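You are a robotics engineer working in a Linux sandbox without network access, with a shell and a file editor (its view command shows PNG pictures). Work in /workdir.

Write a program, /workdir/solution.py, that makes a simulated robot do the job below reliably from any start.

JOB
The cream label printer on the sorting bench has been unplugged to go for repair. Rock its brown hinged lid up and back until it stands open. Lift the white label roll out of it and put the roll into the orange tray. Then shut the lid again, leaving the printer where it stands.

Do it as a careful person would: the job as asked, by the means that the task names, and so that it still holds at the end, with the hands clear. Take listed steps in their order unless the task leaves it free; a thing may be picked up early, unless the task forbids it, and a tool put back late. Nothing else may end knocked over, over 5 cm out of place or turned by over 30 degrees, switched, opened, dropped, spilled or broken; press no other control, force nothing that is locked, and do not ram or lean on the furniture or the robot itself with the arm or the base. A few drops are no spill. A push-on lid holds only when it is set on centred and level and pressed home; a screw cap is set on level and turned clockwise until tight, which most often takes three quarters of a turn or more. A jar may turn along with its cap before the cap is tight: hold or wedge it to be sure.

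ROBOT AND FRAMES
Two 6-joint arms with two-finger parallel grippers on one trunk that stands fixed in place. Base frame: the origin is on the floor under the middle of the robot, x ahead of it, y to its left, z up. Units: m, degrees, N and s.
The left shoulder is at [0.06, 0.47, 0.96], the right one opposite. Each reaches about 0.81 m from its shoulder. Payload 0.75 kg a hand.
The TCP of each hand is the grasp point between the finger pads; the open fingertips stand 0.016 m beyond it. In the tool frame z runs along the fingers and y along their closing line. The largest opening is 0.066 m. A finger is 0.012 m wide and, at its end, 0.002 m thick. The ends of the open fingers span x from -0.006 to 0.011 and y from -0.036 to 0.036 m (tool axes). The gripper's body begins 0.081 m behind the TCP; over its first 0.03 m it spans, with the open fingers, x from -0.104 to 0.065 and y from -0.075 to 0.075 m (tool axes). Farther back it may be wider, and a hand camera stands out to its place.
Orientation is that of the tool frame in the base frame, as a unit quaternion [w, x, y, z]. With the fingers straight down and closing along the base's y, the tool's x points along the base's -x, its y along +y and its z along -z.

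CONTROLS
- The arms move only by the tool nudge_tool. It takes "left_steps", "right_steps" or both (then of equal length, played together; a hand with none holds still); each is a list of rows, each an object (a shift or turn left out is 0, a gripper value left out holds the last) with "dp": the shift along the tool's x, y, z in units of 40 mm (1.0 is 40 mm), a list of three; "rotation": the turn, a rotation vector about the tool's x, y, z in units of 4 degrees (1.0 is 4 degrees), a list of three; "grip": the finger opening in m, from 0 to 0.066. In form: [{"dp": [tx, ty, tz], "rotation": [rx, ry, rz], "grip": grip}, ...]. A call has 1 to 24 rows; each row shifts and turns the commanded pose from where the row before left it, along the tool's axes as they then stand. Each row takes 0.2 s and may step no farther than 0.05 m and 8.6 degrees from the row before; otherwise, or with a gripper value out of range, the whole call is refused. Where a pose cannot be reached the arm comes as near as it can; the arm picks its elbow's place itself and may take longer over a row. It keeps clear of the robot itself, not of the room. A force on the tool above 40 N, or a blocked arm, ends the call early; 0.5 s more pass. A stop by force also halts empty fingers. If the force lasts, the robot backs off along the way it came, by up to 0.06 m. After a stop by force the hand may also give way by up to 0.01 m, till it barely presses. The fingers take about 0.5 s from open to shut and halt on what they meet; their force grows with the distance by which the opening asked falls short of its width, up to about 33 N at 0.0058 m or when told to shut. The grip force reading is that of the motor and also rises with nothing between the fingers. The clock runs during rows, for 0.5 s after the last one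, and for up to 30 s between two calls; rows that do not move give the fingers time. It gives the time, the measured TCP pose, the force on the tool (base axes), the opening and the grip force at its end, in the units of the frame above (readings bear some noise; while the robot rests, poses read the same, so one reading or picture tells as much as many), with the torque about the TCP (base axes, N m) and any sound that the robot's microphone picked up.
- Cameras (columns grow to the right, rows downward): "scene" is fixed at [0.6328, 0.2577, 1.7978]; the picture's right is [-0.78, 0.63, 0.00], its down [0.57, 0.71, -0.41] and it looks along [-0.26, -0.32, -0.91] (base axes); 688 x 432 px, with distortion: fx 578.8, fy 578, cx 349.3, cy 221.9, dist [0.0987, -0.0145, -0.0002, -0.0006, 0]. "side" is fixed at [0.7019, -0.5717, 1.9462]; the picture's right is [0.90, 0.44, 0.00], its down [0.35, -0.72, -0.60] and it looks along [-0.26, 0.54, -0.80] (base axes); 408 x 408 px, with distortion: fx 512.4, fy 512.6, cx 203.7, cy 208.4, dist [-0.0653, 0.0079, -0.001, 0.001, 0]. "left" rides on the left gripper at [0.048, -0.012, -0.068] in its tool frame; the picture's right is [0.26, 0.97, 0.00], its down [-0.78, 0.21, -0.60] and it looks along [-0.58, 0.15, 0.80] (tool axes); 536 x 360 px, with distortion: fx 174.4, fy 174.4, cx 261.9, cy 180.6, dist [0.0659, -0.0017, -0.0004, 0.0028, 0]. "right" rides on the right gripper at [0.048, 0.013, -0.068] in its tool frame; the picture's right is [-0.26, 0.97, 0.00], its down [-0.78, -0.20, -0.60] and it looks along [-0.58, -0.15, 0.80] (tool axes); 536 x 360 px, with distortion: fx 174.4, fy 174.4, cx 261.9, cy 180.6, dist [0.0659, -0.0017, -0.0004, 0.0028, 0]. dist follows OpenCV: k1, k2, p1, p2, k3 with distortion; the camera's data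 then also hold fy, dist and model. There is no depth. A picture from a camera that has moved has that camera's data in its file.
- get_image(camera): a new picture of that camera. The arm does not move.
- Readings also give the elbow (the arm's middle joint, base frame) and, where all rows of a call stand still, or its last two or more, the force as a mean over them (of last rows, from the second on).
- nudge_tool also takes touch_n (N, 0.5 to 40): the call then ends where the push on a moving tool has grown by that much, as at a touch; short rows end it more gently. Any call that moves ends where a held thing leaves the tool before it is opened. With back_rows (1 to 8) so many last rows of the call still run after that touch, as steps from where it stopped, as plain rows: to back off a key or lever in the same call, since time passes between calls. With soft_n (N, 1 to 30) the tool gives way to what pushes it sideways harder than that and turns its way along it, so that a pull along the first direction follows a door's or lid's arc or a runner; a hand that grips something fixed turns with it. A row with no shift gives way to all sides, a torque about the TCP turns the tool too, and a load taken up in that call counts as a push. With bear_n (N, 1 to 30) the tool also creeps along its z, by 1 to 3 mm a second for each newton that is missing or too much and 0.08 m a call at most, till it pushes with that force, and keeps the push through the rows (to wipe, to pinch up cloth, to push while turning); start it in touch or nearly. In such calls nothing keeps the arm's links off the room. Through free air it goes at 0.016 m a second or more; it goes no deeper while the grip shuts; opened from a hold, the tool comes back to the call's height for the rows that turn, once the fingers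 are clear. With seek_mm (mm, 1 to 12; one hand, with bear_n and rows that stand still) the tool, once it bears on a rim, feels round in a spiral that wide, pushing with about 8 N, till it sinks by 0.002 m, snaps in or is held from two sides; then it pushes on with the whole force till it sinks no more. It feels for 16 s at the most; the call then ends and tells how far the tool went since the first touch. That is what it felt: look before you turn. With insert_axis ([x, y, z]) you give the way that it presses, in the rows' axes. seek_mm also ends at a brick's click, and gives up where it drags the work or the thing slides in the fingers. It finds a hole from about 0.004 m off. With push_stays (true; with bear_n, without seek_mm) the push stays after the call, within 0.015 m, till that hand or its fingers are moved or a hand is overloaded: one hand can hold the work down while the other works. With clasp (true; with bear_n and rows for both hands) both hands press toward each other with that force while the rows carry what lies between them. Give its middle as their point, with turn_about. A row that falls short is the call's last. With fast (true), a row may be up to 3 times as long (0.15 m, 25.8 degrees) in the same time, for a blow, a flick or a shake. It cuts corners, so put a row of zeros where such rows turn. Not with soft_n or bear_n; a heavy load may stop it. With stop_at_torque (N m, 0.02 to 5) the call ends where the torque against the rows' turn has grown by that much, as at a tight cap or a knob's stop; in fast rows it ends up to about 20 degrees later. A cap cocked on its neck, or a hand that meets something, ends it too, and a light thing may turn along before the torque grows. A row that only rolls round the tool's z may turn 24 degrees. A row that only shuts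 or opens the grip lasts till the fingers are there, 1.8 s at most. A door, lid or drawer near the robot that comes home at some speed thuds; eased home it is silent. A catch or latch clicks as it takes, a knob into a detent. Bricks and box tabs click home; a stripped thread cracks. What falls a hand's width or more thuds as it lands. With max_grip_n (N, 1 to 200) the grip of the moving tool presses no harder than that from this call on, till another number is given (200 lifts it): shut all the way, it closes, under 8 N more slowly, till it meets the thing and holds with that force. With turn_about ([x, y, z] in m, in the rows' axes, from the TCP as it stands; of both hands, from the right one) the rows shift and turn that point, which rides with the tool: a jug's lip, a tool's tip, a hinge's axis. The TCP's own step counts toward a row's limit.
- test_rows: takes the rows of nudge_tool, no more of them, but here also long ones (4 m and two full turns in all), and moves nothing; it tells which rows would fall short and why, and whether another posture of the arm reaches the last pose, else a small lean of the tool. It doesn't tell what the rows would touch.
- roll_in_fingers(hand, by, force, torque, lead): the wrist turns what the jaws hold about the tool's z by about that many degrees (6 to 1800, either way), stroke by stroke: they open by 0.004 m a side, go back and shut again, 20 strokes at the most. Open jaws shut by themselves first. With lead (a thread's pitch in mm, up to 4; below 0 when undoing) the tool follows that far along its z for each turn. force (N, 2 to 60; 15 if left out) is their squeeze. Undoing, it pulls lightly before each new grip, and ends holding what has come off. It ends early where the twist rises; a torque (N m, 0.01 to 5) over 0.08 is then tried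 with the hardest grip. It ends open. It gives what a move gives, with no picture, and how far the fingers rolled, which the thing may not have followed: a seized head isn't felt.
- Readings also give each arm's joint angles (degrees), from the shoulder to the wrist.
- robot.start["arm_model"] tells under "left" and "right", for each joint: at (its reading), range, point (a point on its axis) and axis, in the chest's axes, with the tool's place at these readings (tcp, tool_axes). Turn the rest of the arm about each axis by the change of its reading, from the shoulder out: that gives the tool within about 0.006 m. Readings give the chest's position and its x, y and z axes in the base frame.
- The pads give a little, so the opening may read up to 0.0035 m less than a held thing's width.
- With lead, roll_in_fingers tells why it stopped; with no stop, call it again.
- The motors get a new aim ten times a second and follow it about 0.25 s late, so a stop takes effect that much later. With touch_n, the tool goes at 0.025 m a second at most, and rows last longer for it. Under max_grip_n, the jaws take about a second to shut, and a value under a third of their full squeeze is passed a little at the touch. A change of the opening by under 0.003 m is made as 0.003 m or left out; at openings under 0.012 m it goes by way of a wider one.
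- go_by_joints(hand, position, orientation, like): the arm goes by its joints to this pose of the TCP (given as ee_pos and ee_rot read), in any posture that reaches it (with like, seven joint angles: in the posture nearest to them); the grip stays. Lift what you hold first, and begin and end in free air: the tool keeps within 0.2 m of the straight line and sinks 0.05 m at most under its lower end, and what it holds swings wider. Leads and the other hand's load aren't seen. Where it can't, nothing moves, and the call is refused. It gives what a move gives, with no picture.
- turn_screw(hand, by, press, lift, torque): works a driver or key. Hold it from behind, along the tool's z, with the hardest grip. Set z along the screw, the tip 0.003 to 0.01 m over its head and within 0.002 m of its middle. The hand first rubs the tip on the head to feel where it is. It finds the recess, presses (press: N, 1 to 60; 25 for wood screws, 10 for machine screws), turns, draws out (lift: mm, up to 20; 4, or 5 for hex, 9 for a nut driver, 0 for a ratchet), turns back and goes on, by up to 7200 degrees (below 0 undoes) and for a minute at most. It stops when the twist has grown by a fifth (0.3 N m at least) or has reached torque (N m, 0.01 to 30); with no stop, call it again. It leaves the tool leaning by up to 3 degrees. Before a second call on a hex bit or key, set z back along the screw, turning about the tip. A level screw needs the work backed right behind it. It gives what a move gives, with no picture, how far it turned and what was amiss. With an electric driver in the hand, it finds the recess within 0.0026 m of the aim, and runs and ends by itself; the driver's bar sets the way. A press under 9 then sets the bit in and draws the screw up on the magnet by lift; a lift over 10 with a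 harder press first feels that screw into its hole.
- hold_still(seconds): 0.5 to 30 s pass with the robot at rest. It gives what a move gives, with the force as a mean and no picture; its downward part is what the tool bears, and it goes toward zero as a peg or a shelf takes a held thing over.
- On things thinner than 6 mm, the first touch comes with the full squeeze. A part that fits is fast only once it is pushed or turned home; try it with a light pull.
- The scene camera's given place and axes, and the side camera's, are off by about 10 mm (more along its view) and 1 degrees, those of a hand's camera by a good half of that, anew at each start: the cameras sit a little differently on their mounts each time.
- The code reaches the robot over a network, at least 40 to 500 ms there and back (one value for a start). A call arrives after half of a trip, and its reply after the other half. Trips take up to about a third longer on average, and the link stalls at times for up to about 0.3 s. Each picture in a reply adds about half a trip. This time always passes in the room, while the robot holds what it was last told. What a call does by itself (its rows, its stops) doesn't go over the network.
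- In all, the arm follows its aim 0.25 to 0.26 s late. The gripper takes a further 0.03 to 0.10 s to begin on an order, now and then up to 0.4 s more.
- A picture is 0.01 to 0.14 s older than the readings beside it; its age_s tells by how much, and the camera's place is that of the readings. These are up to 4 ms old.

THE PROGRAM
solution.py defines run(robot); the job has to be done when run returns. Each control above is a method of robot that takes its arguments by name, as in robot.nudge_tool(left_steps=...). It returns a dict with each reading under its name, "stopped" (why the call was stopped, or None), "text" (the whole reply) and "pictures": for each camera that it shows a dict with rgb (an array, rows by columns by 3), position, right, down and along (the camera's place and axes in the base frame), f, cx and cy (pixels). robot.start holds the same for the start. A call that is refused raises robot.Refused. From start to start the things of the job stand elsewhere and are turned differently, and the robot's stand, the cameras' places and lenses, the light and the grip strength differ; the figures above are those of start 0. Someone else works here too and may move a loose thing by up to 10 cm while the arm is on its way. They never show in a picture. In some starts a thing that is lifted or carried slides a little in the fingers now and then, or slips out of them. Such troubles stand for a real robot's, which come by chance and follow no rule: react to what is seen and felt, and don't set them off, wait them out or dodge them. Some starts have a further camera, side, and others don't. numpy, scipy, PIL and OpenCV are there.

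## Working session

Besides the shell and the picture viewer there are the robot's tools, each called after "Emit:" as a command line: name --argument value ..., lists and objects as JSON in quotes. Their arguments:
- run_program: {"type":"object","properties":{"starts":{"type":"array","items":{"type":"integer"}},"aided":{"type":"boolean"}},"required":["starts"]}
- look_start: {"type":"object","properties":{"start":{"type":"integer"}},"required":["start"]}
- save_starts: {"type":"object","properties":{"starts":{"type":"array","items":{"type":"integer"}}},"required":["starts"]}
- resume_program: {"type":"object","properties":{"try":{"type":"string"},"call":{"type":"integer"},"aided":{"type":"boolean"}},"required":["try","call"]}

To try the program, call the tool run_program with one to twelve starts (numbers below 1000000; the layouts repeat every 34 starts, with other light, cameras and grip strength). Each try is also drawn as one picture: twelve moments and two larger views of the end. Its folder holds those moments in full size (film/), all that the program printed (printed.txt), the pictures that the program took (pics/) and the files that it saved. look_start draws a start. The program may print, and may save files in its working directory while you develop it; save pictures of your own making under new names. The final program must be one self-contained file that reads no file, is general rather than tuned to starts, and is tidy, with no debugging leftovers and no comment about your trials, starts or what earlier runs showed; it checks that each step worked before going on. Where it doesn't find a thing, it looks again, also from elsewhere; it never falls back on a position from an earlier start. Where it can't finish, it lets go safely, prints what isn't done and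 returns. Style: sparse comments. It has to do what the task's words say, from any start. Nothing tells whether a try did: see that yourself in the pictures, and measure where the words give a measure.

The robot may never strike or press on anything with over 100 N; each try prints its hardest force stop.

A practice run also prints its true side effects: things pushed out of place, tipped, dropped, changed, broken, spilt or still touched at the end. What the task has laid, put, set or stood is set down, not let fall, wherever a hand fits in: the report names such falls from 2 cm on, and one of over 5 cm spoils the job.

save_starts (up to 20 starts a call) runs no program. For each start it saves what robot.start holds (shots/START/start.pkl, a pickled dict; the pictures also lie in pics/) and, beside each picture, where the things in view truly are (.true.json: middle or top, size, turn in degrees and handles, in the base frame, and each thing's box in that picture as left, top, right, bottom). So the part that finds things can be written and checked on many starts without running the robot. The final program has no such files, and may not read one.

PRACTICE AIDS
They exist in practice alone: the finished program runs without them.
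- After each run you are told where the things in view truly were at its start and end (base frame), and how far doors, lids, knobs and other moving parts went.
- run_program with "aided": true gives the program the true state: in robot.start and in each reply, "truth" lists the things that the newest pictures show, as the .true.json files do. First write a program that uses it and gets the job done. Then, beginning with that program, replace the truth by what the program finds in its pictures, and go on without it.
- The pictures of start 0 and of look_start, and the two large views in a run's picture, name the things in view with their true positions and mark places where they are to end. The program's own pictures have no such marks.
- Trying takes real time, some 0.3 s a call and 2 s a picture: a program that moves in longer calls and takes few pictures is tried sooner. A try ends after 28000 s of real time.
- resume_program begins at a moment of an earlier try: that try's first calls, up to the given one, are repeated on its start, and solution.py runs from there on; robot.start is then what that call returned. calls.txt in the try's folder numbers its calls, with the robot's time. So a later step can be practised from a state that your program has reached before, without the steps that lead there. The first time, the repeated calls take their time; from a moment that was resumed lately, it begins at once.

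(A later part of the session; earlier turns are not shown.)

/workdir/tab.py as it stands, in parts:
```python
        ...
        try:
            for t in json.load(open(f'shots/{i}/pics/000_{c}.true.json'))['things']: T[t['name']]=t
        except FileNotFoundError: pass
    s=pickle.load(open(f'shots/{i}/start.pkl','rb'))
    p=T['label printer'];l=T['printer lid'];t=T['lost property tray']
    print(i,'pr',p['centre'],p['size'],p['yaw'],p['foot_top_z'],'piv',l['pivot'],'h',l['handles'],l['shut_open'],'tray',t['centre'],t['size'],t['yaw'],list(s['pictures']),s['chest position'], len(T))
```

View /workdir/pics/m_scene_0.jpg

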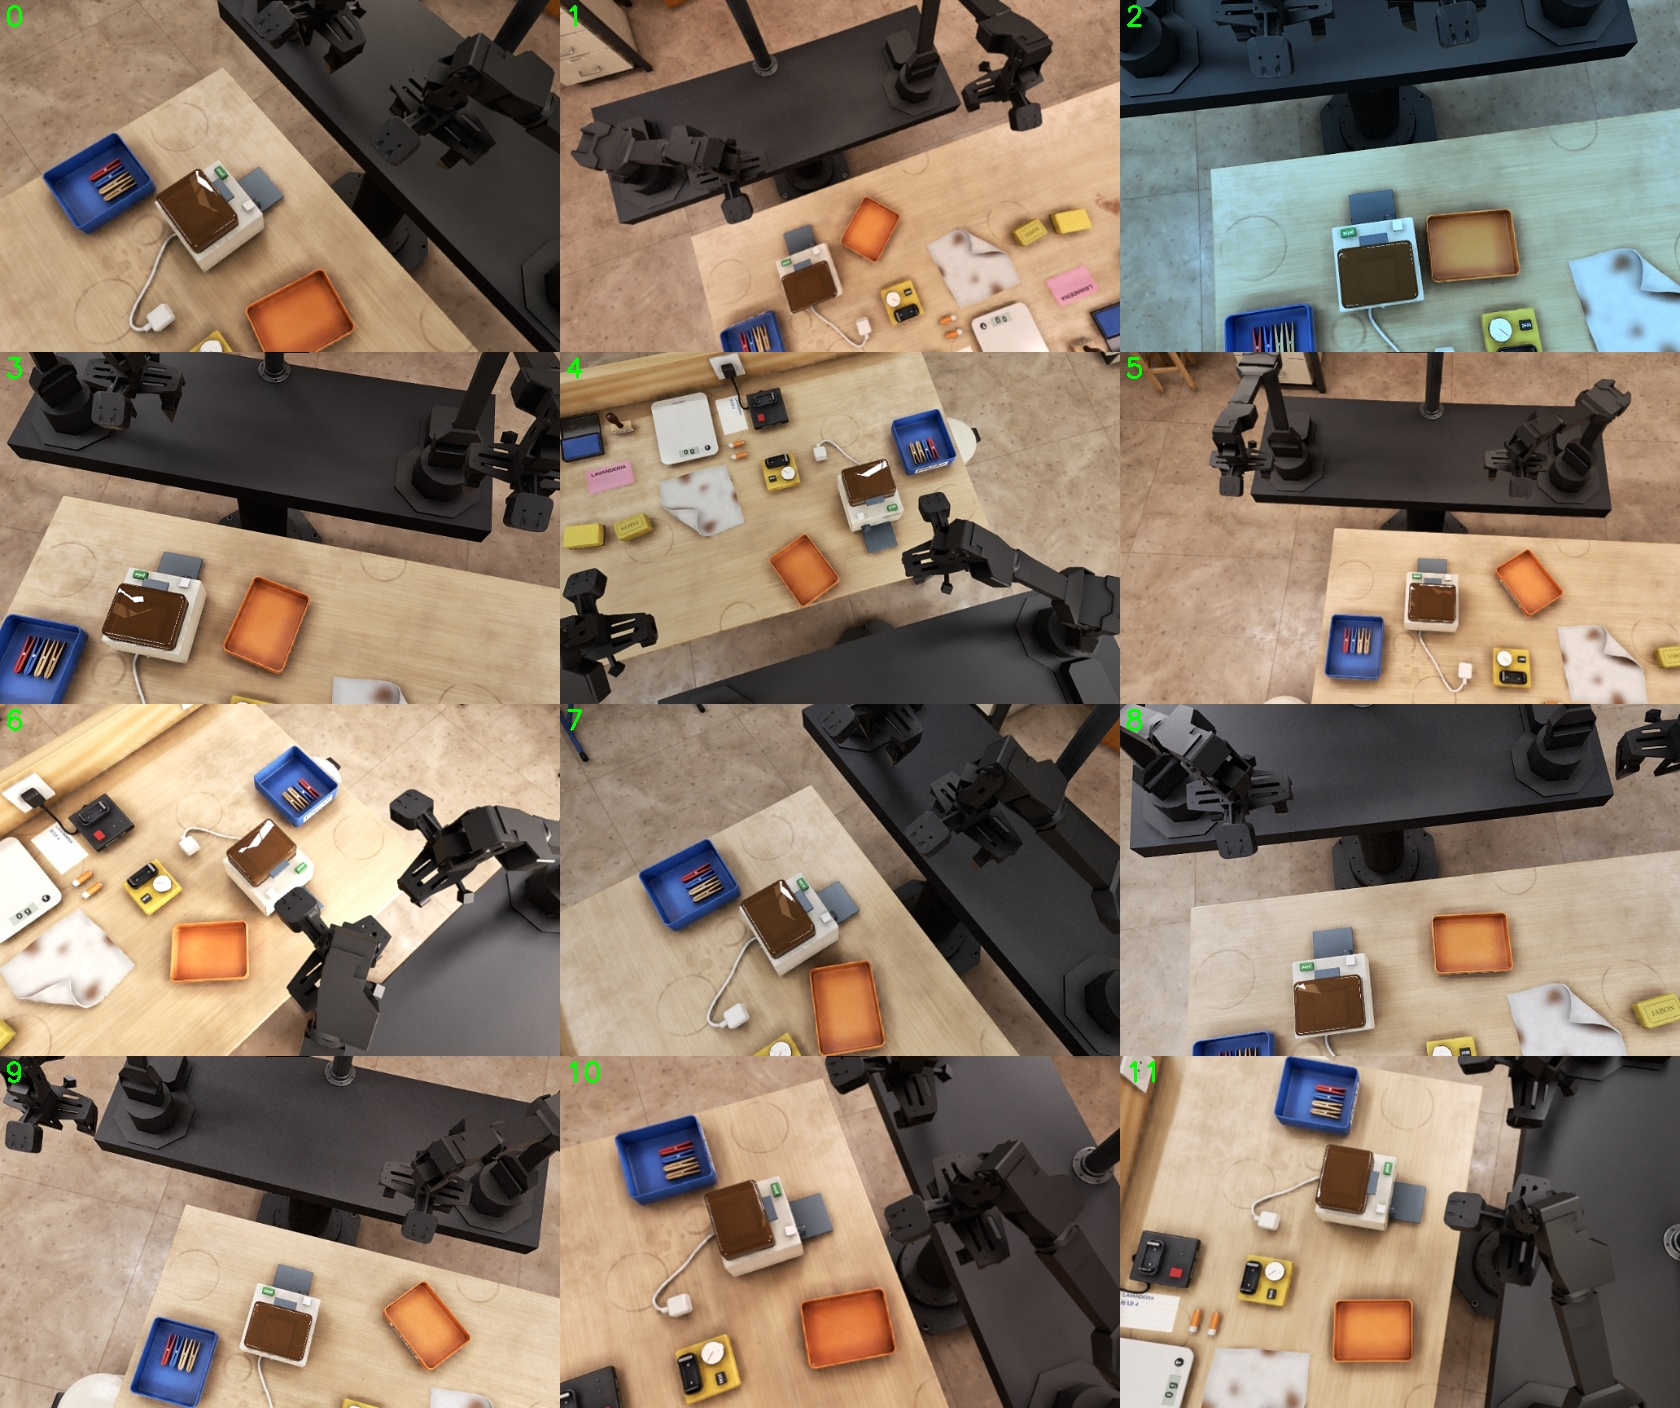

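View /workdir/pics/m_side_0.jpg

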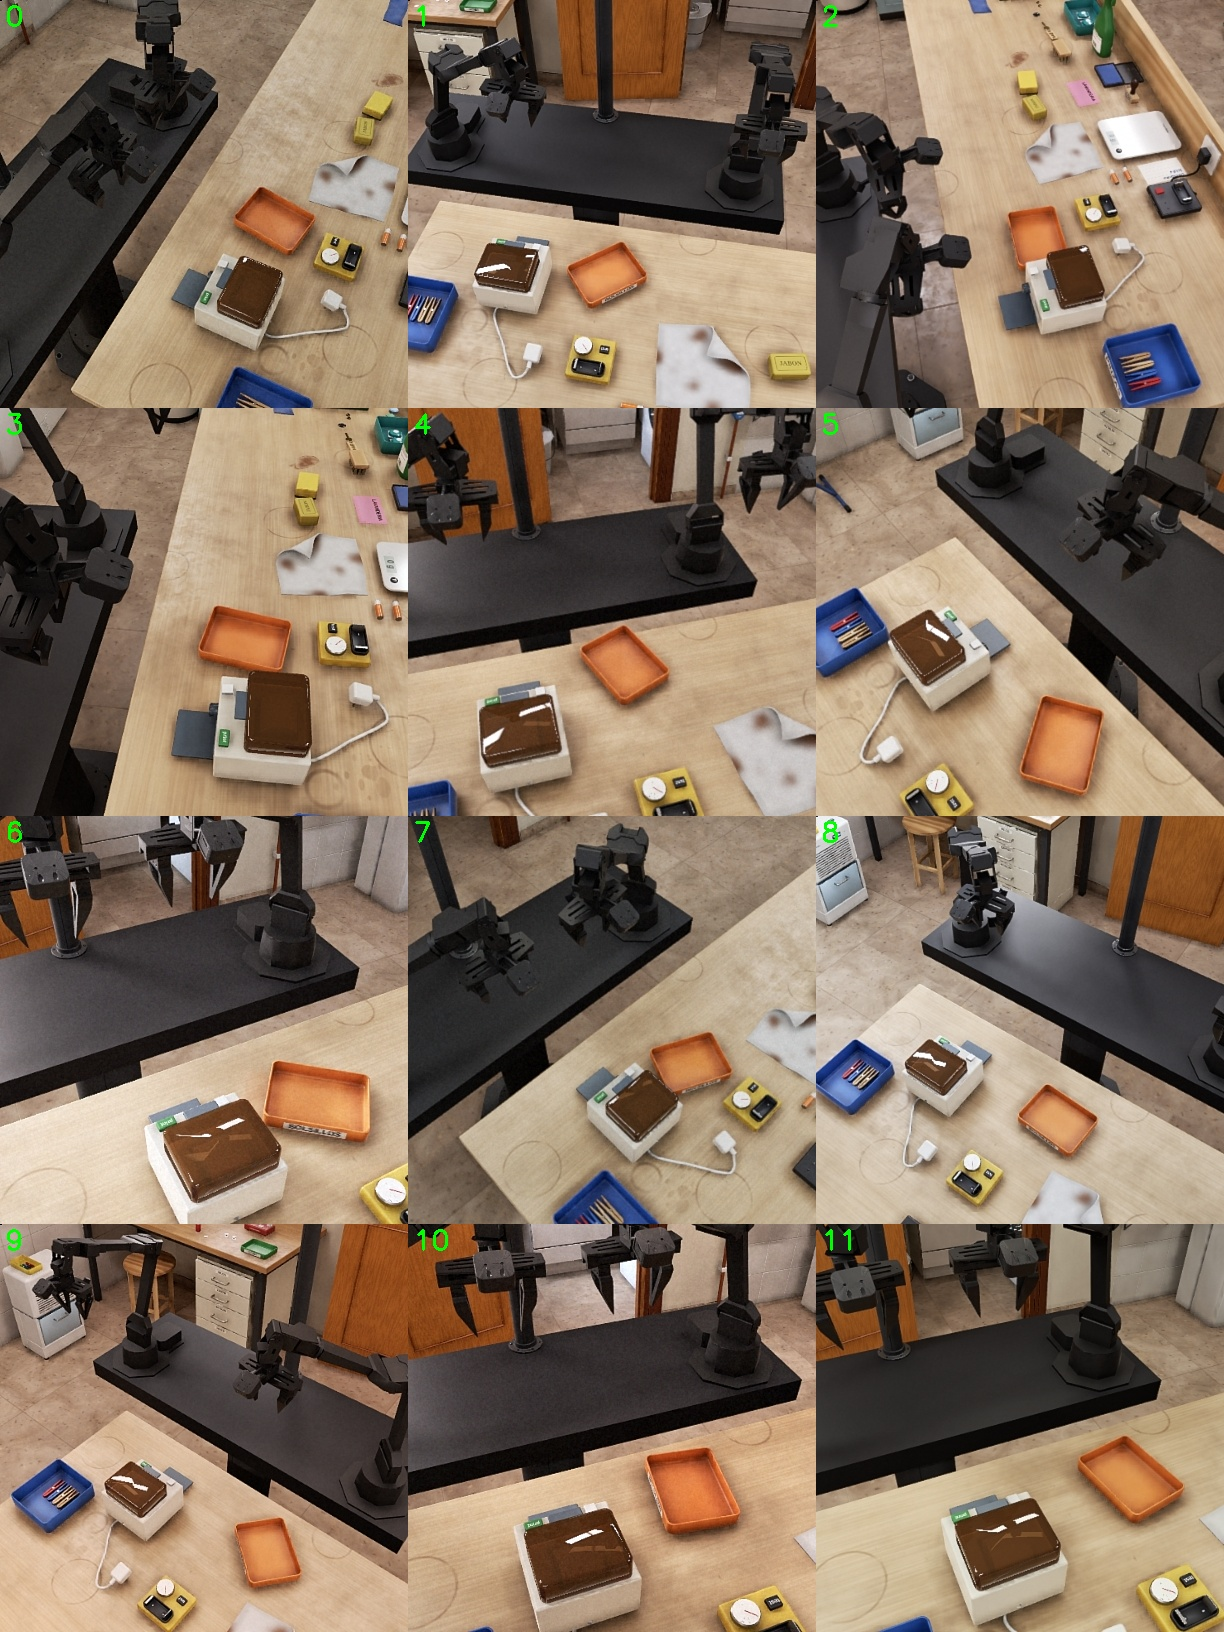

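```bash
cd /workdir; python3 - <<'E'
import cv2,numpy as np,json,pickle
ims=[]
for i in range(34):
    s=pickle.load(open(f'shots/{i}/start.pkl','rb'))
    print(i,s['left_ee_pos'],s['left_ee_rot'],s['right_ee_pos'],s['right_ee_rot'],s['arm_model']['left']['point'][1],s['pictures']['scene']['position'],s['pictures']['scene']['f'],s['pictures']['right']['f'],s['pictures']['right']['rgb'].shape)
    for c in ['scene','side','left','right']:
        for t in json.load(open(f'shots/{i}/pics/000_{c}.true.json'))['things']:
            if t['name']=='label printer':
                b=t['box']; im=s['pictures'][c]['rgb'][...,::-1]
                cx,cy=(b[0]+b[2])//2,(b[1]+b[3])//2; r=max(b[2]-b[0],b[3]-b[1])//2+8
                if cx-r<0 or cy-r<0 or cx+r>im.shape[1] or cy+r>im.shape[0]: continue
                cr=cv2.resize(im[cy-r:cy+r,cx-r:cx+r],(330,330),interpolation=cv2.INTER_CUBIC); cv2.putText(cr,f'{i}{c}',(5,25),0,0.7,(0,255,0),2)
                ims.append((r,cr))
ims.sort(key=lambda a:-a[0])
ims=[a[1] for a in ims[:40]]
cv2.imwrite('pics/crops0.jpg',np.vstack([np.hstack(ims[j:j+5]) for j in range(0,20,5)]))
cv2.imwrite('pics/crops1.jpg',np.vstack([np.hstack(ims[j:j+5]) for j in range(20,40,5)]))
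E
```

```text
0 [0.2624, 0.1245, 1.1752] [-0.004, 0.0, 1.0, 0.005] [0.2706, -0.1049, 1.1749] [-0.003, -0.001, 1.0, -0.004] [0.06, 0.47, 0.0] [0.6328 0.2577 1.7978] 578.8 174.4 (360, 536, 3)
1 [0.3005, 0.47, 1.1718] [-0.004, -0.003, 1.0, 0.0] [0.269, -0.1097, 1.1755] [-0.002, -0.001, 1.0, -0.004] [0.06, 0.47, 0.0] [0.5129 0.0445 1.9014] 382.3 174.4 (360, 536, 3)
2 [0.2654, 0.1184, 1.1741] [-0.003, 0.001, 1.0, 0.006] [0.2712, -0.1035, 1.1745] [-0.003, -0.001, 1.0, -0.006] [0.06, 0.47, 0.0] [0.6551 0.0033 1.8109] 578.8 174.4 (360, 536, 3)
3 [0.3005, 0.4706, 1.1715] [-0.004, 0.001, 1.0, 0.0] [0.2631, -0.1232, 1.1744] [-0.003, 0.0, 1.0, -0.004] [0.06, 0.47, 0.0] [0.7516 0.2038 1.8426] 578.8 174.4 (360, 536, 3)
4 [0.3003, 0.4704, 1.1729] [-0.003, 0.0, 1.0, 0.0] [0.2668, -0.1141, 1.1756] [-0.003, -0.001, 1.0, -0.004] [0.06, 0.47, 0.0] [0.1952 0.084  1.9119] 456.9 174.4 (360, 536, 3)
5 [0.2912, 0.2026, 1.1756] [-0.003, 0.0, 1.0, 0.004] [0.3006, -0.4699, 1.1583] [-0.004, 0.0, 1.0, 0.0] [0.06, 0.47, 0.0] [ 0.9264 -0.0266  2.2622] 578.8 174.4 (360, 536, 3)
6 [0.2644, 0.1204, 1.1745] [-0.003, 0.0, 1.0, 0.006] [0.2712, -0.103, 1.1745] [-0.004, -0.002, 1.0, -0.004] [0.06, 0.47, 0.0] [0.2555 0.2297 1.8126] 499.4 174.4 (360, 536, 3)
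7 [0.272, 0.1005, 1.1749] [-0.004, 0.002, 1.0, 0.004] [0.2604, -0.128, 1.175] [-0.003, -0.001, 1.0, -0.005] [0.06, 0.47, 0.0] [0.6139 0.2818 1.7717] 530.4 174.4 (360, 536, 3)
8 [0.3001, 0.4704, 1.1724] [-0.004, 0.0, 1.0, -0.001] [0.2987, -0.1914, 1.1748] [-0.002, 0.0, 1.0, -0.005] [0.06, 0.47, 0.0] [0.6704 0.021  1.8921] 554.1 174.4 (360, 536, 3)
9 [0.2892, 0.2043, 1.1761] [-0.003, 0.001, 1.0, 0.003] [0.3004, -0.4702, 1.158] [-0.004, 0.002, 1.0, -0.001] [0.06, 0.47, 0.0] [0.6623 0.0558 2.0042] 578.8 174.4 (360, 536, 3)
10 [0.2651, 0.1183, 1.1743] [-0.003, 0.001, 1.0, 0.006] [0.2675, -0.112, 1.175] [-0.004, -0.001, 1.0, -0.005] [0.06, 0.47, 0.0] [0.491  0.2508 1.8391] 578.8 174.4 (360, 536, 3)
11 [0.2573, 0.1342, 1.1746] [-0.003, 0.001, 1.0, 0.005] [0.2738, -0.0972, 1.1748] [-0.003, 0.0, 1.0, -0.005] [0.06, 0.47, 0.0] [0.397  0.2733 1.8463] 531.5 174.4 (360, 536, 3)
12 [0.267, 0.1139, 1.1743] [-0.003, 0.001, 1.0, 0.005] [0.2605, -0.1278, 1.1752] [-0.003, -0.001, 1.0, -0.004] [0.06, 0.47, 0.0] [0.5389 0.1502 1.8714] 578.8 174.4 (360, 536, 3)
13 [0.267, 0.1138, 1.1753] [-0.004, 0.001, 1.0, 0.004] [0.2728, -0.1008, 1.1751] [-0.003, 0.0, 1.0, -0.005] [0.06, 0.47, 0.0] [0.6065 0.3341 1.8115] 578.8 174.4 (360, 536, 3)
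14 [0.2672, 0.1147, 1.1748] [-0.003, 0.001, 1.0, 0.005] [0.265, -0.1177, 1.1742] [-0.003, -0.001, 1.0, -0.005] [0.06, 0.47, 0.0] [0.6145 0.4314 2.1334] 578.8 174.4 (360, 536, 3)
15 [0.3012, 0.4698, 1.1725] [-0.003, -0.001, 1.0, 0.001] [0.2577, -0.1336, 1.1748] [-0.003, -0.002, 1.0, -0.004] [0.06, 0.47, 0.0] [0.6427 0.3742 1.822 ] 578.8 174.4 (360, 536, 3)
16 [0.3007, 0.4697, 1.1718] [-0.004, 0.0, 1.0, 0.001] [0.3022, -0.1855, 1.1756] [-0.003, 0.0, 1.0, -0.003] [0.06, 0.47, 0.0] [0.5769 0.1513 1.9335] 578.8 174.4 (360, 536, 3)Traceback (most recent call last):
  File "<stdin>", line 9, in <module>
KeyError: 'box'
```

View /workdir/pics/crops0.jpg

```text
The path /workdir/pics/crops0.jpg does not exist. Please provide a valid path.
```

```bash
cd /workdir; python3 - <<'E'
import cv2,numpy as np,json,pickle
ims=[]
for i in range(34):
    s=pickle.load(open(f'shots/{i}/start.pkl','rb'))
    if i>16: print(i,s['left_ee_pos'],s['right_ee_pos'],s['pictures']['scene']['position'],s['pictures']['scene']['f'],s['pictures']['right']['f'])
    for c in ['scene','side','left','right']:
        for t in json.load(open(f'shots/{i}/pics/000_{c}.true.json'))['things']:
            if t['name']=='label printer' and 'box' in t:
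                b=t['box']; im=s['pictures'][c]['rgb'][...,::-1]
                cx,cy=(b[0]+b[2])//2,(b[1]+b[3])//2; r=max(b[2]-b[0],b[3]-b[1])//2+8
                if cx-r<0 or cy-r<0 or cx+r>im.shape[1] or cy+r>im.shape[0]: continue
                cr=cv2.resize(im[cy-r:cy+r,cx-r:cx+r],(330,330),interpolation=cv2.INTER_CUBIC); cv2.putText(cr,f'{i}{c}',(5,25),0,0.7,(0,255,0),2)
                ims.append((r,cr))
ims.sort(key=lambda a:-a[0])
ims=[a[1] for a in ims[:40]]
cv2.imwrite('pics/crops0.jpg',np.vstack([np.hstack(ims[j:j+5]) for j in range(0,20,5)]))
cv2.imwrite('pics/crops1.jpg',np.vstack([np.hstack(ims[j:j+5]) for j in range(20,40,5)]))
E
```

```text
17 [0.2895, 0.2042, 1.175] [0.2731, -0.0986, 1.175] [ 0.4197 -0.0105  1.8411] 578.8 174.4
18 [0.2956, 0.196, 1.175] [0.3006, -0.4701, 1.1582] [ 0.3222 -0.121   2.0136] 578.8 174.4
19 [0.2655, 0.1178, 1.1748] [0.2512, -0.6601, 1.1667] [ 0.7029 -0.1063  2.024 ] 578.8 174.4
20 [0.2588, 0.1303, 1.1749] [0.3005, -0.4699, 1.1579] [0.5235 0.0616 1.977 ] 554.7 174.4
21 [0.301, 0.4697, 1.1715] [0.2822, -0.2143, 1.1758] [ 0.632  -0.0895  1.8797] 414.1 174.4
22 [0.2588, 0.1317, 1.1753] [0.3004, -0.4701, 1.1588] [0.3987 0.0791 1.996 ] 578.8 174.4
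23 [0.2586, 0.1329, 1.1748] [0.3004, -0.47, 1.1585] [ 0.833  -0.0673  2.2928] 578.8 174.4
24 [0.3006, 0.4695, 1.1724] [0.298, -0.192, 1.1754] [0.1686 0.0373 1.928 ] 506.3 174.4
25 [0.2956, 0.1958, 1.1976] [0.3004, -0.4699, 1.1585] [ 0.5792 -0.1127  1.9859] 568.3 174.4
26 [0.2604, 0.128, 1.1743] [0.3006, -0.4698, 1.1585] [ 0.6357 -0.092   1.9732] 578.8 174.4
27 [0.264, 0.1212, 1.1755] [0.3006, -0.4702, 1.1579] [ 0.6281 -0.1918  1.9615] 571.7 174.4
28 [0.2704, 0.1048, 1.1748] [0.2542, -0.1406, 1.1753] [ 0.6539 -0.1196  2.1621] 578.8 174.4
29 [0.3003, 0.1892, 1.1754] [0.3004, -0.4701, 1.1587] [ 0.6738 -0.1935  1.9491] 578.8 174.4
30 [0.2934, 0.1992, 1.175] [0.3005, -0.4705, 1.1583] [ 0.3386 -0.1839  2.002 ] 578.8 174.4
31 [0.3002, 0.4701, 1.1712] [0.2866, -0.2081, 1.1758] [0.0733 0.1059 1.8999] 578.8 174.4
32 [0.3002, 0.4703, 1.172] [0.2738, -0.0968, 1.1751] [0.5775 0.0672 1.8687] 539.8 174.4
33 [0.2901, 0.2032, 1.1759] [0.3009, -0.4701, 1.158] [ 0.7257 -0.036   1.93  ] 578.8 174.4
```

View /workdir/pics/crops0.jpg

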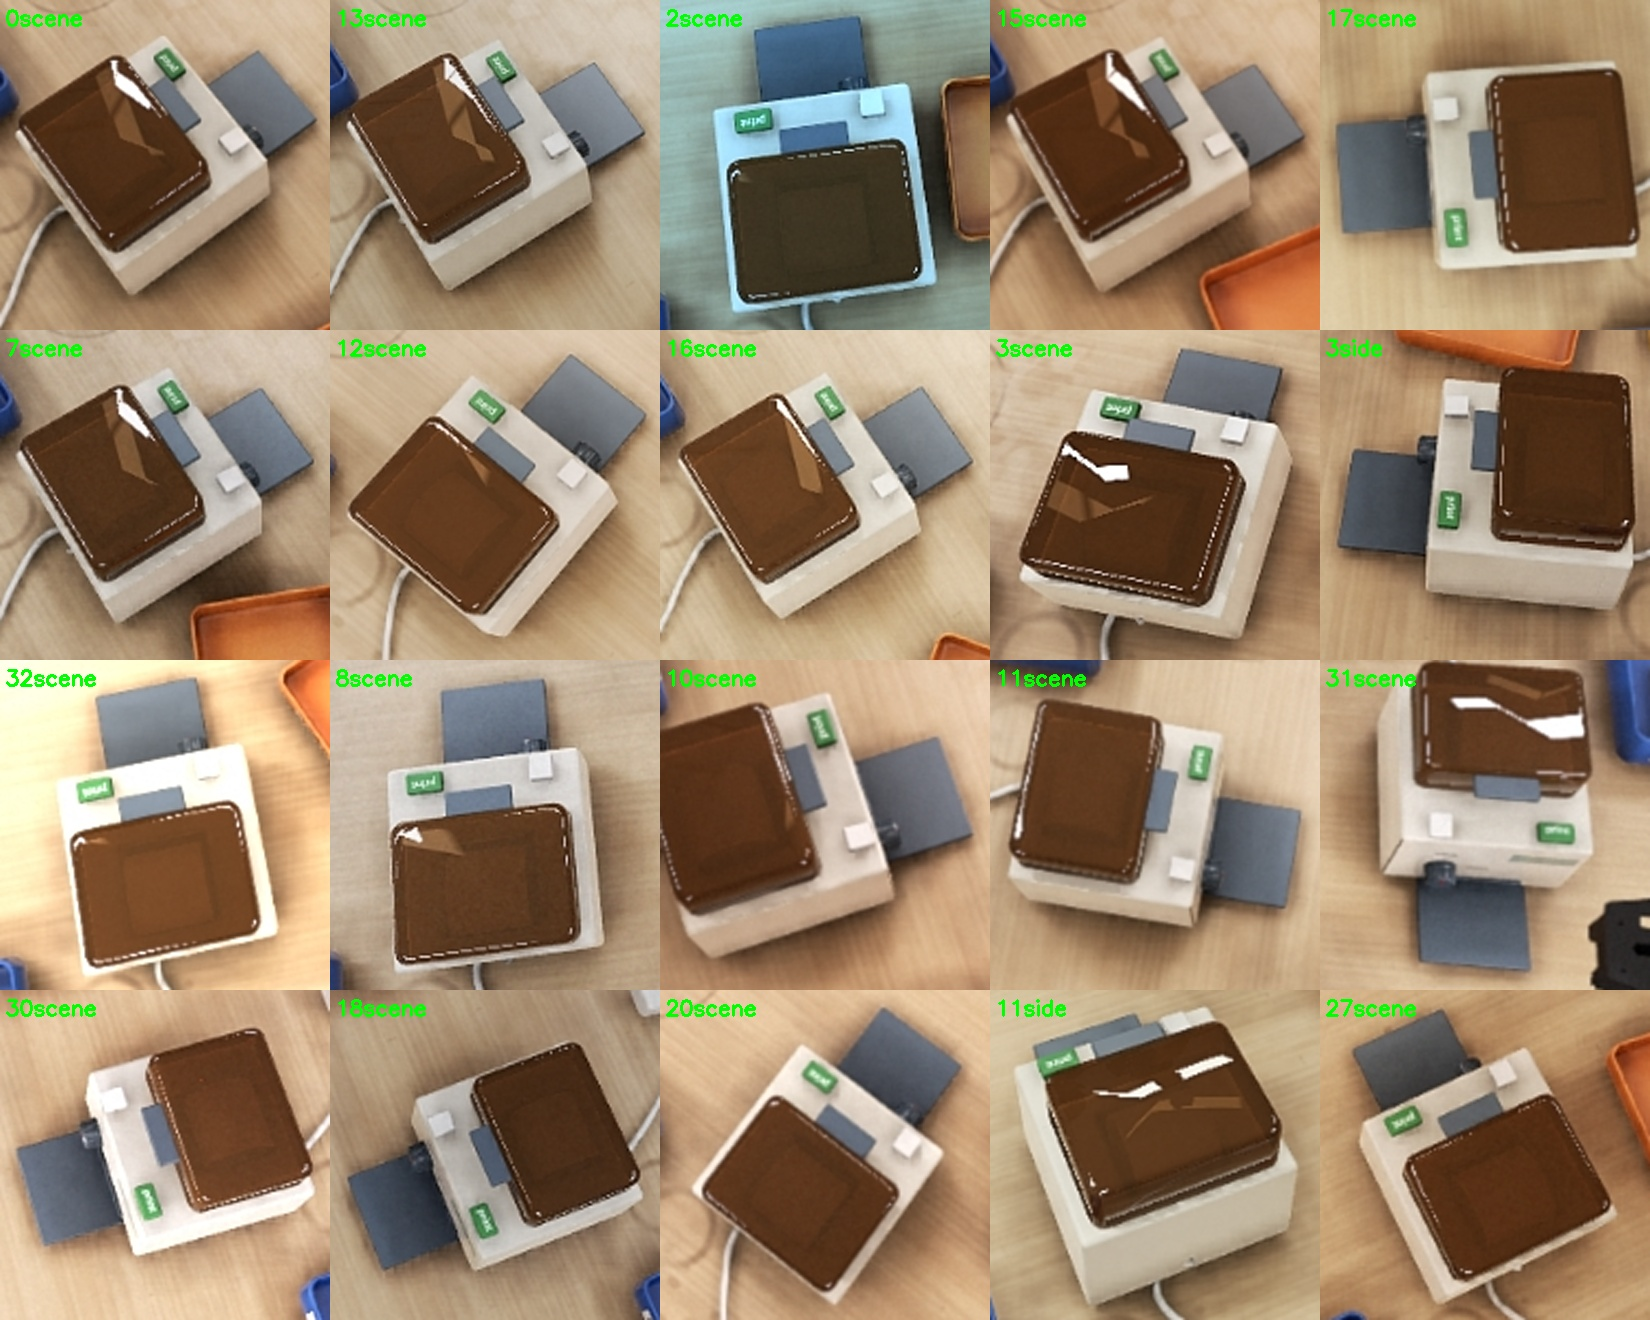

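```bash
mkdir -p /workdir/dev; cd /workdir; cat > dev/base.py <<'E'
import numpy as np, cv2, pickle, time
from scipy.spatial.transform import Rotation as Rot
np.set_printoptions(precision=4, suppress=True, linewidth=200)
def q2R(q): return Rot.from_quat([q[1],q[2],q[3],q[0]]).as_matrix()
def R2q(R):
    q=Rot.from_matrix(R).as_quat(); return [float(q[3]),float(q[0]),float(q[1]),float(q[2])]
def rv(v): return Rot.from_rotvec(v).as_matrix()
def logR(R): return Rot.from_matrix(R).as_rotvec()
DOWN=np.diag([-1.,1.,-1.])
def orient(yaw,tilt,roll=0):
    return rv([0,0,np.radians(yaw)])@rv([0,-np.radians(tilt),0])@DOWN@rv([0,0,np.radians(roll)])
class Bot:
    def __init__(s,robot):
        s.r=robot; s.last=robot.start; s.n=0; s.log=[]
        s.cmd={h:s.pose(h) for h in('left','right')}
    def pose(s,h): return np.array(s.last[h+'_ee_pos']),q2R(s.last[h+'_ee_rot'])
    def rows(s,h,path,grip=None,step=0.04,ang=7.):
        p,R=s.cmd[h]; rows=[]
        for P,Q in path:
            P=np.array(P,float)
            w=logR(R.T@Q); n=max(1,int(np.ceil(max(np.linalg.norm(P-p)/step,np.degrees(np.linalg.norm(w))/ang))))
            d=(P-p)/n
            for i in range(n):
                row={'dp':(R.T@d/0.04).tolist(),'rotation':(np.degrees(w)/n/4).tolist()}
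                if grip is not None: row['grip']=grip
                rows.append(row); R=R@rv(w/n); p=p+d
        return rows,(p,R)
    def move(s,h,path,grip=None,step=0.04,ang=7.,**kw):
        rows,end=s.rows(h,path,grip,step,ang)
        for i in range(0,len(rows),24):
            s.last=s.r.nudge_tool(**{h+'_steps':rows[i:i+24]},**kw)
            if s.last['stopped']: print('STOP',s.last['stopped']); break
        s.cmd[h]=end
        p,R=s.pose(h)
        print(h,'t',s.last['clock'],'cmd',end[0],'err',(p-end[0])*1000,'rot',np.degrees(logR(R@end[1].T)).round(1),'F',s.last[h+'_wrist_force'],'w',s.last[h+'_grip_width'],s.last[h+'_grasp_force'],'q',s.last[h+'_joint angles'],list(s.last.get('pictures',{})))
        return s.last
    def pic(s,c,name=None):
        r=s.r.get_image(camera=c); s.last=r
        s.log.append((name,c,r)); pickle.dump(s.log,open('log.pkl','wb'))
        return r['pictures'][c]
E
cat > dev/e1.py <<'E'
def run(robot):
    b=Bot(robot)
    h='right'
    r=b.move(h,[([0.36,-0.10,1.15],orient(0,0))]); print(r['text'])
    r=b.move(h,[b.cmd[h]]); r=b.move(h,[b.cmd[h]])
    b.pic(h,'a')
    b.move(h,[([0.44,-0.08,1.10],orient(0,0))]); b.pic(h,'b')
    b.move(h,[([0.48,-0.08,1.05],orient(0,0))]); b.pic(h,'c')
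    b.move(h,[([0.45,-0.10,1.03],orient(20,30))]); b.pic(h,'d')
    b.move(h,[([0.44,-0.10,1.00],orient(20,45))]); b.pic(h,'e')
    b.move(h,[([0.44,-0.10,1.00],orient(20,45))],grip=0.0); b.pic(h,'f')
    b.move('left',[([0.45,0.10,1.05],orient(-60,20))]); b.pic('left','g'); b.pic('scene','h'); b.pic('side','i')
    b.move('left',[([0.50,0.10,1.0],orient(-90,30))]); r=b.pic('left','j'); print(b.last['text'])
E
cat dev/base.py dev/e1.py > solution.py
```

```text
(no output)
```

Emit:
run_program --starts '[0]' --aided true

```text
start 0: the program ran to its end; ended at 19 s after 20 calls; force stops 0; side effects: none; picture: runs/003_start0/film.png
truly, at the start (base frame, m): printer lid middle [0.562, -0.08, 0.981], turned to -0.0 degrees (shut 0.0, open 95.0); lost property tray middle [0.529, 0.181, 0.875], turned 169.0 degrees; print button middle [0.484, -0.125, 0.954], slid to -0.0 (shut 0.0, open 0.004); printer switch middle [0.483, -0.035, 0.954], turned to -0.0 degrees (shut 0.0, open 18.0); label dial middle [0.462, -0.047, 0.901], turned to 0.0 degrees (shut 0.0, open 180.0); label printer middle [0.508, -0.08, 0.905], turned -90.0 degrees
truly, at the end (base frame, m): printer lid middle [0.562, -0.08, 0.981], turned to -0.0 degrees (shut 0.0, open 95.0); lost property tray middle [0.529, 0.181, 0.875], turned 169.0 degrees; printer switch middle [0.483, -0.035, 0.954], turned to -0.0 degrees (shut 0.0, open 18.0); print button middle [0.484, -0.125, 0.954], slid to -0.0 (shut 0.0, open 0.004); label dial middle [0.462, -0.047, 0.901], turned to 0.0 degrees (shut 0.0, open 180.0); label printer middle [0.508, -0.08, 0.905], turned -90.0 degrees; tester button middle [0.688, 0.177, 0.887], slid to -0.0 (shut 0.0, open 0.004); battery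 tester middle [0.71, 0.15, 0.88], turned -90.0 degrees; label printer plug middle [0.726, 0.02, 0.881], turned 87.0 degrees; battery tester spring contact middle [0.738, 0.175, 0.896], slid to -0.0 (shut 0.0, open 0.004); label printer cord middle [0.703, -0.057, 0.867]; rechargeable battery middle [0.8, 0.26, 0.867], turned 90.0 degrees; stained napkin middle [0.684, 0.395, 0.864], its own corners [[0.784, 0.308, 0.861], [0.778, 0.507, 0.861], [0.652, 0.407, 0.871], [0.585, 0.289, 0.861]], 88% lying open; peg jaw middle [0.664, -0.256, 0.869], turned to -0.0 degrees (shut 0.0, open 14.0); clothes peg middle [0.66, -0.264, 0.869], turned -180.0 degrees; peg jaw middle [0.664, -0.276, 0.869], turned to -0.0 degrees (shut 0.0, open 14.0)
truly, parts that move: printer lid turns from 0 (shut) to 95 (open) degrees: -0 at the start, -0 to -0 on the way, -0 at the end; print button slides from 0 (shut) to 4 (open) mm: -0 at the start, -0 to -0 on the way, -0 at the end; printer switch turns from 0 (shut) to 18 (open) degrees: -0 at the start, -0 to -0 on the way, -0 at the end; label dial turns from 0 (shut) to 180 (open) degrees: 0 at the start, 0 to 0 on the way, 0 at the end; peg jaw turns from 0 (shut) to 14 (open) degrees: -0 at the start, -0 to -0 on the way, -0 at the end; peg jaw turns from 0 (shut) to 14 (open) degrees: -0 at the start, -0 to -0 on the way, -0 at the end; peg jaw turns from 0 (shut) to 14 (open) degrees: -0 at the start, -0 to -0 on the way, -0 at the end; peg jaw turns from 0 (shut) to 14 (open) degrees: -0 at the start, -0 to -0 on the way, -0 at the end
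   1.15] err [-32.3  -4.7  10.6] rot [ 0.3 -0.5 -0.1] F [-12.9, -17.0, -15.6] w 0.066 0.2 q [53.8, 31.8, 0.0, 22.1, -0.1, 125.6, 53.8] []
clock: 1.3
left_ee_pos: [0.2624, 0.1245, 1.1751]
left_ee_rot: [-0.004, 0.0, 1.0, 0.005]
left_wrist_force: [2.9, -6.7, 6.5]
left_torque: [0.14, 0.0, 0.04]
left_grip_width: 0.066
left_grasp_force: 0.0
left_joint angles: [59.6, 15.7, 0.0, 46.0, 0.1, 119.0, 59.6]
left_elbow: [0.13, 0.35, 1.233]
right_ee_pos: [0.3277, -0.1047, 1.1606]
right_ee_rot: [0.004, 0.001, 1.0, 0.003]
right_wrist_force: [-12.9, -17.0, -15.6]
right_torque: [0.33, -0.2, -0.05]
right_grip_width: 0.066
right_grasp_force: 0.2
right_joint angles: [53.8, 31.8, 0.0, 22.1, -0.1, 125.6, 53.8]
right_elbow: [0.183, -0.302, 1.1842]
right hand out of reach, approached as far as the arm can: row 3 (row 3: joint 5 at its end (1 is at the shoulder); short by 0.031 m and 0.0 degrees)
right joints allow a turn about the tool's z of: [120.0, -220.0]
chest position: [0.0001, -0.0002, 0.9604]
chest axes: [[1.0, 0.0, 0.0], [0.0, 1.0, 0.0], [0.0, 0.0, 1.0]]
right t 2.3 cmd [ 0.36 -0.1   1.15] err [-32.2  -4.7  10.8] rot [ 0.3 -0.5 -0.1] F [-12.3, -15.4, -12.5] w 0.066 0.2 q [53.8, 31.8, 0.0, 22.0, -0.1, 125.6, 53.8] []
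right t 3.2 cmd [ 0.36 -0.1   1.15] err [-32.1  -4.7  10.8] rot [ 0.3 -0.5 -0.1] F [-11.1, -14.2, -11.5] w 0.066 0.1 q [53.8, 31.8, 0.0, 22.0, -0.1, 125.6, 53.8] []
right t 5.0 cmd [ 0.44 -0.08  1.1 ] err [-93.3 -18.1  46.1] rot [ 0.8 -0.8 -0. ] F [2.3, 4.3, 2.0] w 0.066 0.1 q [52.4, 36.0, 0.0, 17.6, -0.1, 125.4, 52.3] []
right t 6.6 cmd [ 0.48 -0.08  1.05] err [-91.4 -17.2  36.7] rot [-0.7  0.6 -0.1] F [16.8, 20.7, 12.6] w 0.066 0.1 q [48.6, 36.0, 0.0, 30.8, -0.1, 114.2, 48.7] []
right t 9.0 cmd [ 0.45 -0.1   1.03] err [-90.5 -16.8  36.4] rot [-0.7  0.8 -0.2] F [9.9, 13.7, 5.2] w 0.066 0.1 q [57.1, 4.5, 0.0, 88.0, -19.2, 65.2, 41.8] []
right t 10.8 cmd [ 0.44 -0.1   1.  ] err [-90.  -18.8  37.9] rot [-0.7  0.6 -0.2] F [8.3, 14.0, 2.2] w 0.066 0.1 q [62.5, -0.9, 0.0, 106.3, -40.5, 47.1, 63.4] []
right t 12.6 cmd [ 0.44 -0.1   1.  ] err [-92.  -18.4  37.4] rot [-0.6  0.3 -0. ] F [5.8, 13.3, 0.0] w 0.0 26.0 q [62.8, -1.1, 0.0, 106.8, -41.1, 46.9, 64.1] []
left t 15.8 cmd [0.45 0.1  1.05] err [-1.   2.7  6.1] rot [-0.3 -0.3  0.3] F [-3.8, 2.2, 2.1] w 0.066 0.2 q [41.0, 22.5, 0.0, 62.0, 6.6, 76.2, -19.3] []
left t 18.9 cmd [0.5 0.1 1. ] err [-2.1  0.9  2.3] rot [ 0.  -0.1  0.2] F [-22.5, 12.6, -7.0] w 0.066 0.1 q [31.6, 33.1, 0.0, 57.5, 26.1, 74.1, -62.1] []
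taken
```

```bash
cd /workdir; ls runs/003_start0 runs/003_start0/*/; cat runs/003_start0/calls.txt | head -8 | cut -c1-200; python3 - <<'E'
import cv2,numpy as np,pickle
L=pickle.load(open('runs/003_start0/log.pkl','rb'))
ims=[r['pictures'][c]['rgb'][...,::-1].copy() for n,c,r in L if c in('left','right')]
ims=ims[2:8]
ims=[cv2.resize(i,None,fx=1.5,fy=1.5,interpolation=cv2.INTER_CUBIC) for i in ims]
cv2.imwrite('pics/a.jpg',np.vstack([np.hstack(ims[j:j+2]) for j in range(0,6,2)]))
print(L[-1][2].keys(), L[-1][2]['truth'].keys() if isinstance(L[-1][2]['truth'],dict) else L[-1][2]['truth'][:1])
E
```

```text
runs/003_start0:
calls.txt
film
film.png
log.pkl
pics
printed.txt
solution.py

runs/003_start0/film/:
00_0s.png
01_0s.png
02_5s.png
03_5s.png
04_11s.png
05_11s.png
06_16s.png
07_16s.png
08_16s.png
09_16s.png
10_19s.png
11_19s.png

runs/003_start0/pics/:
000_left.json
000_left.png
000_right.json
000_right.png
000_scene.json
000_scene.png
000_side.json
000_side.png
004_right.json
004_right.png
006_right.json
006_right.png
009_right.json
009_right.png
011_right.json
011_right.png
014_right.json
014_right.png
016_right.json
016_right.png
018_left.json
018_left.png
020_scene.json
020_scene.png
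021_side.json
021_side.png
023_left.json
023_left.png
1 1.3 s nudge_tool
2 2.3 s nudge_tool
3 3.2 s nudge_tool
4 3.6 s get_image
5 5.0 s nudge_tool
6 5.3 s get_image
7 6.6 s nudge_tool
8 6.9 s get_image
dict_keys(['stopped', 'text', 'taken', 'truth', 'pictures']) [{'name': 'printer lid', 'centre': [0.562, -0.08, 0.981], 'handles': [[0.505, -0.08, 0.983]], 'moves': 'turns', 'axis': [0.0, 1.0, 0.0], 'pivot': [0.617, -0.08, 0.954], 'now': -0.0, 'shut_open': [0.0, 95.0]}]
```

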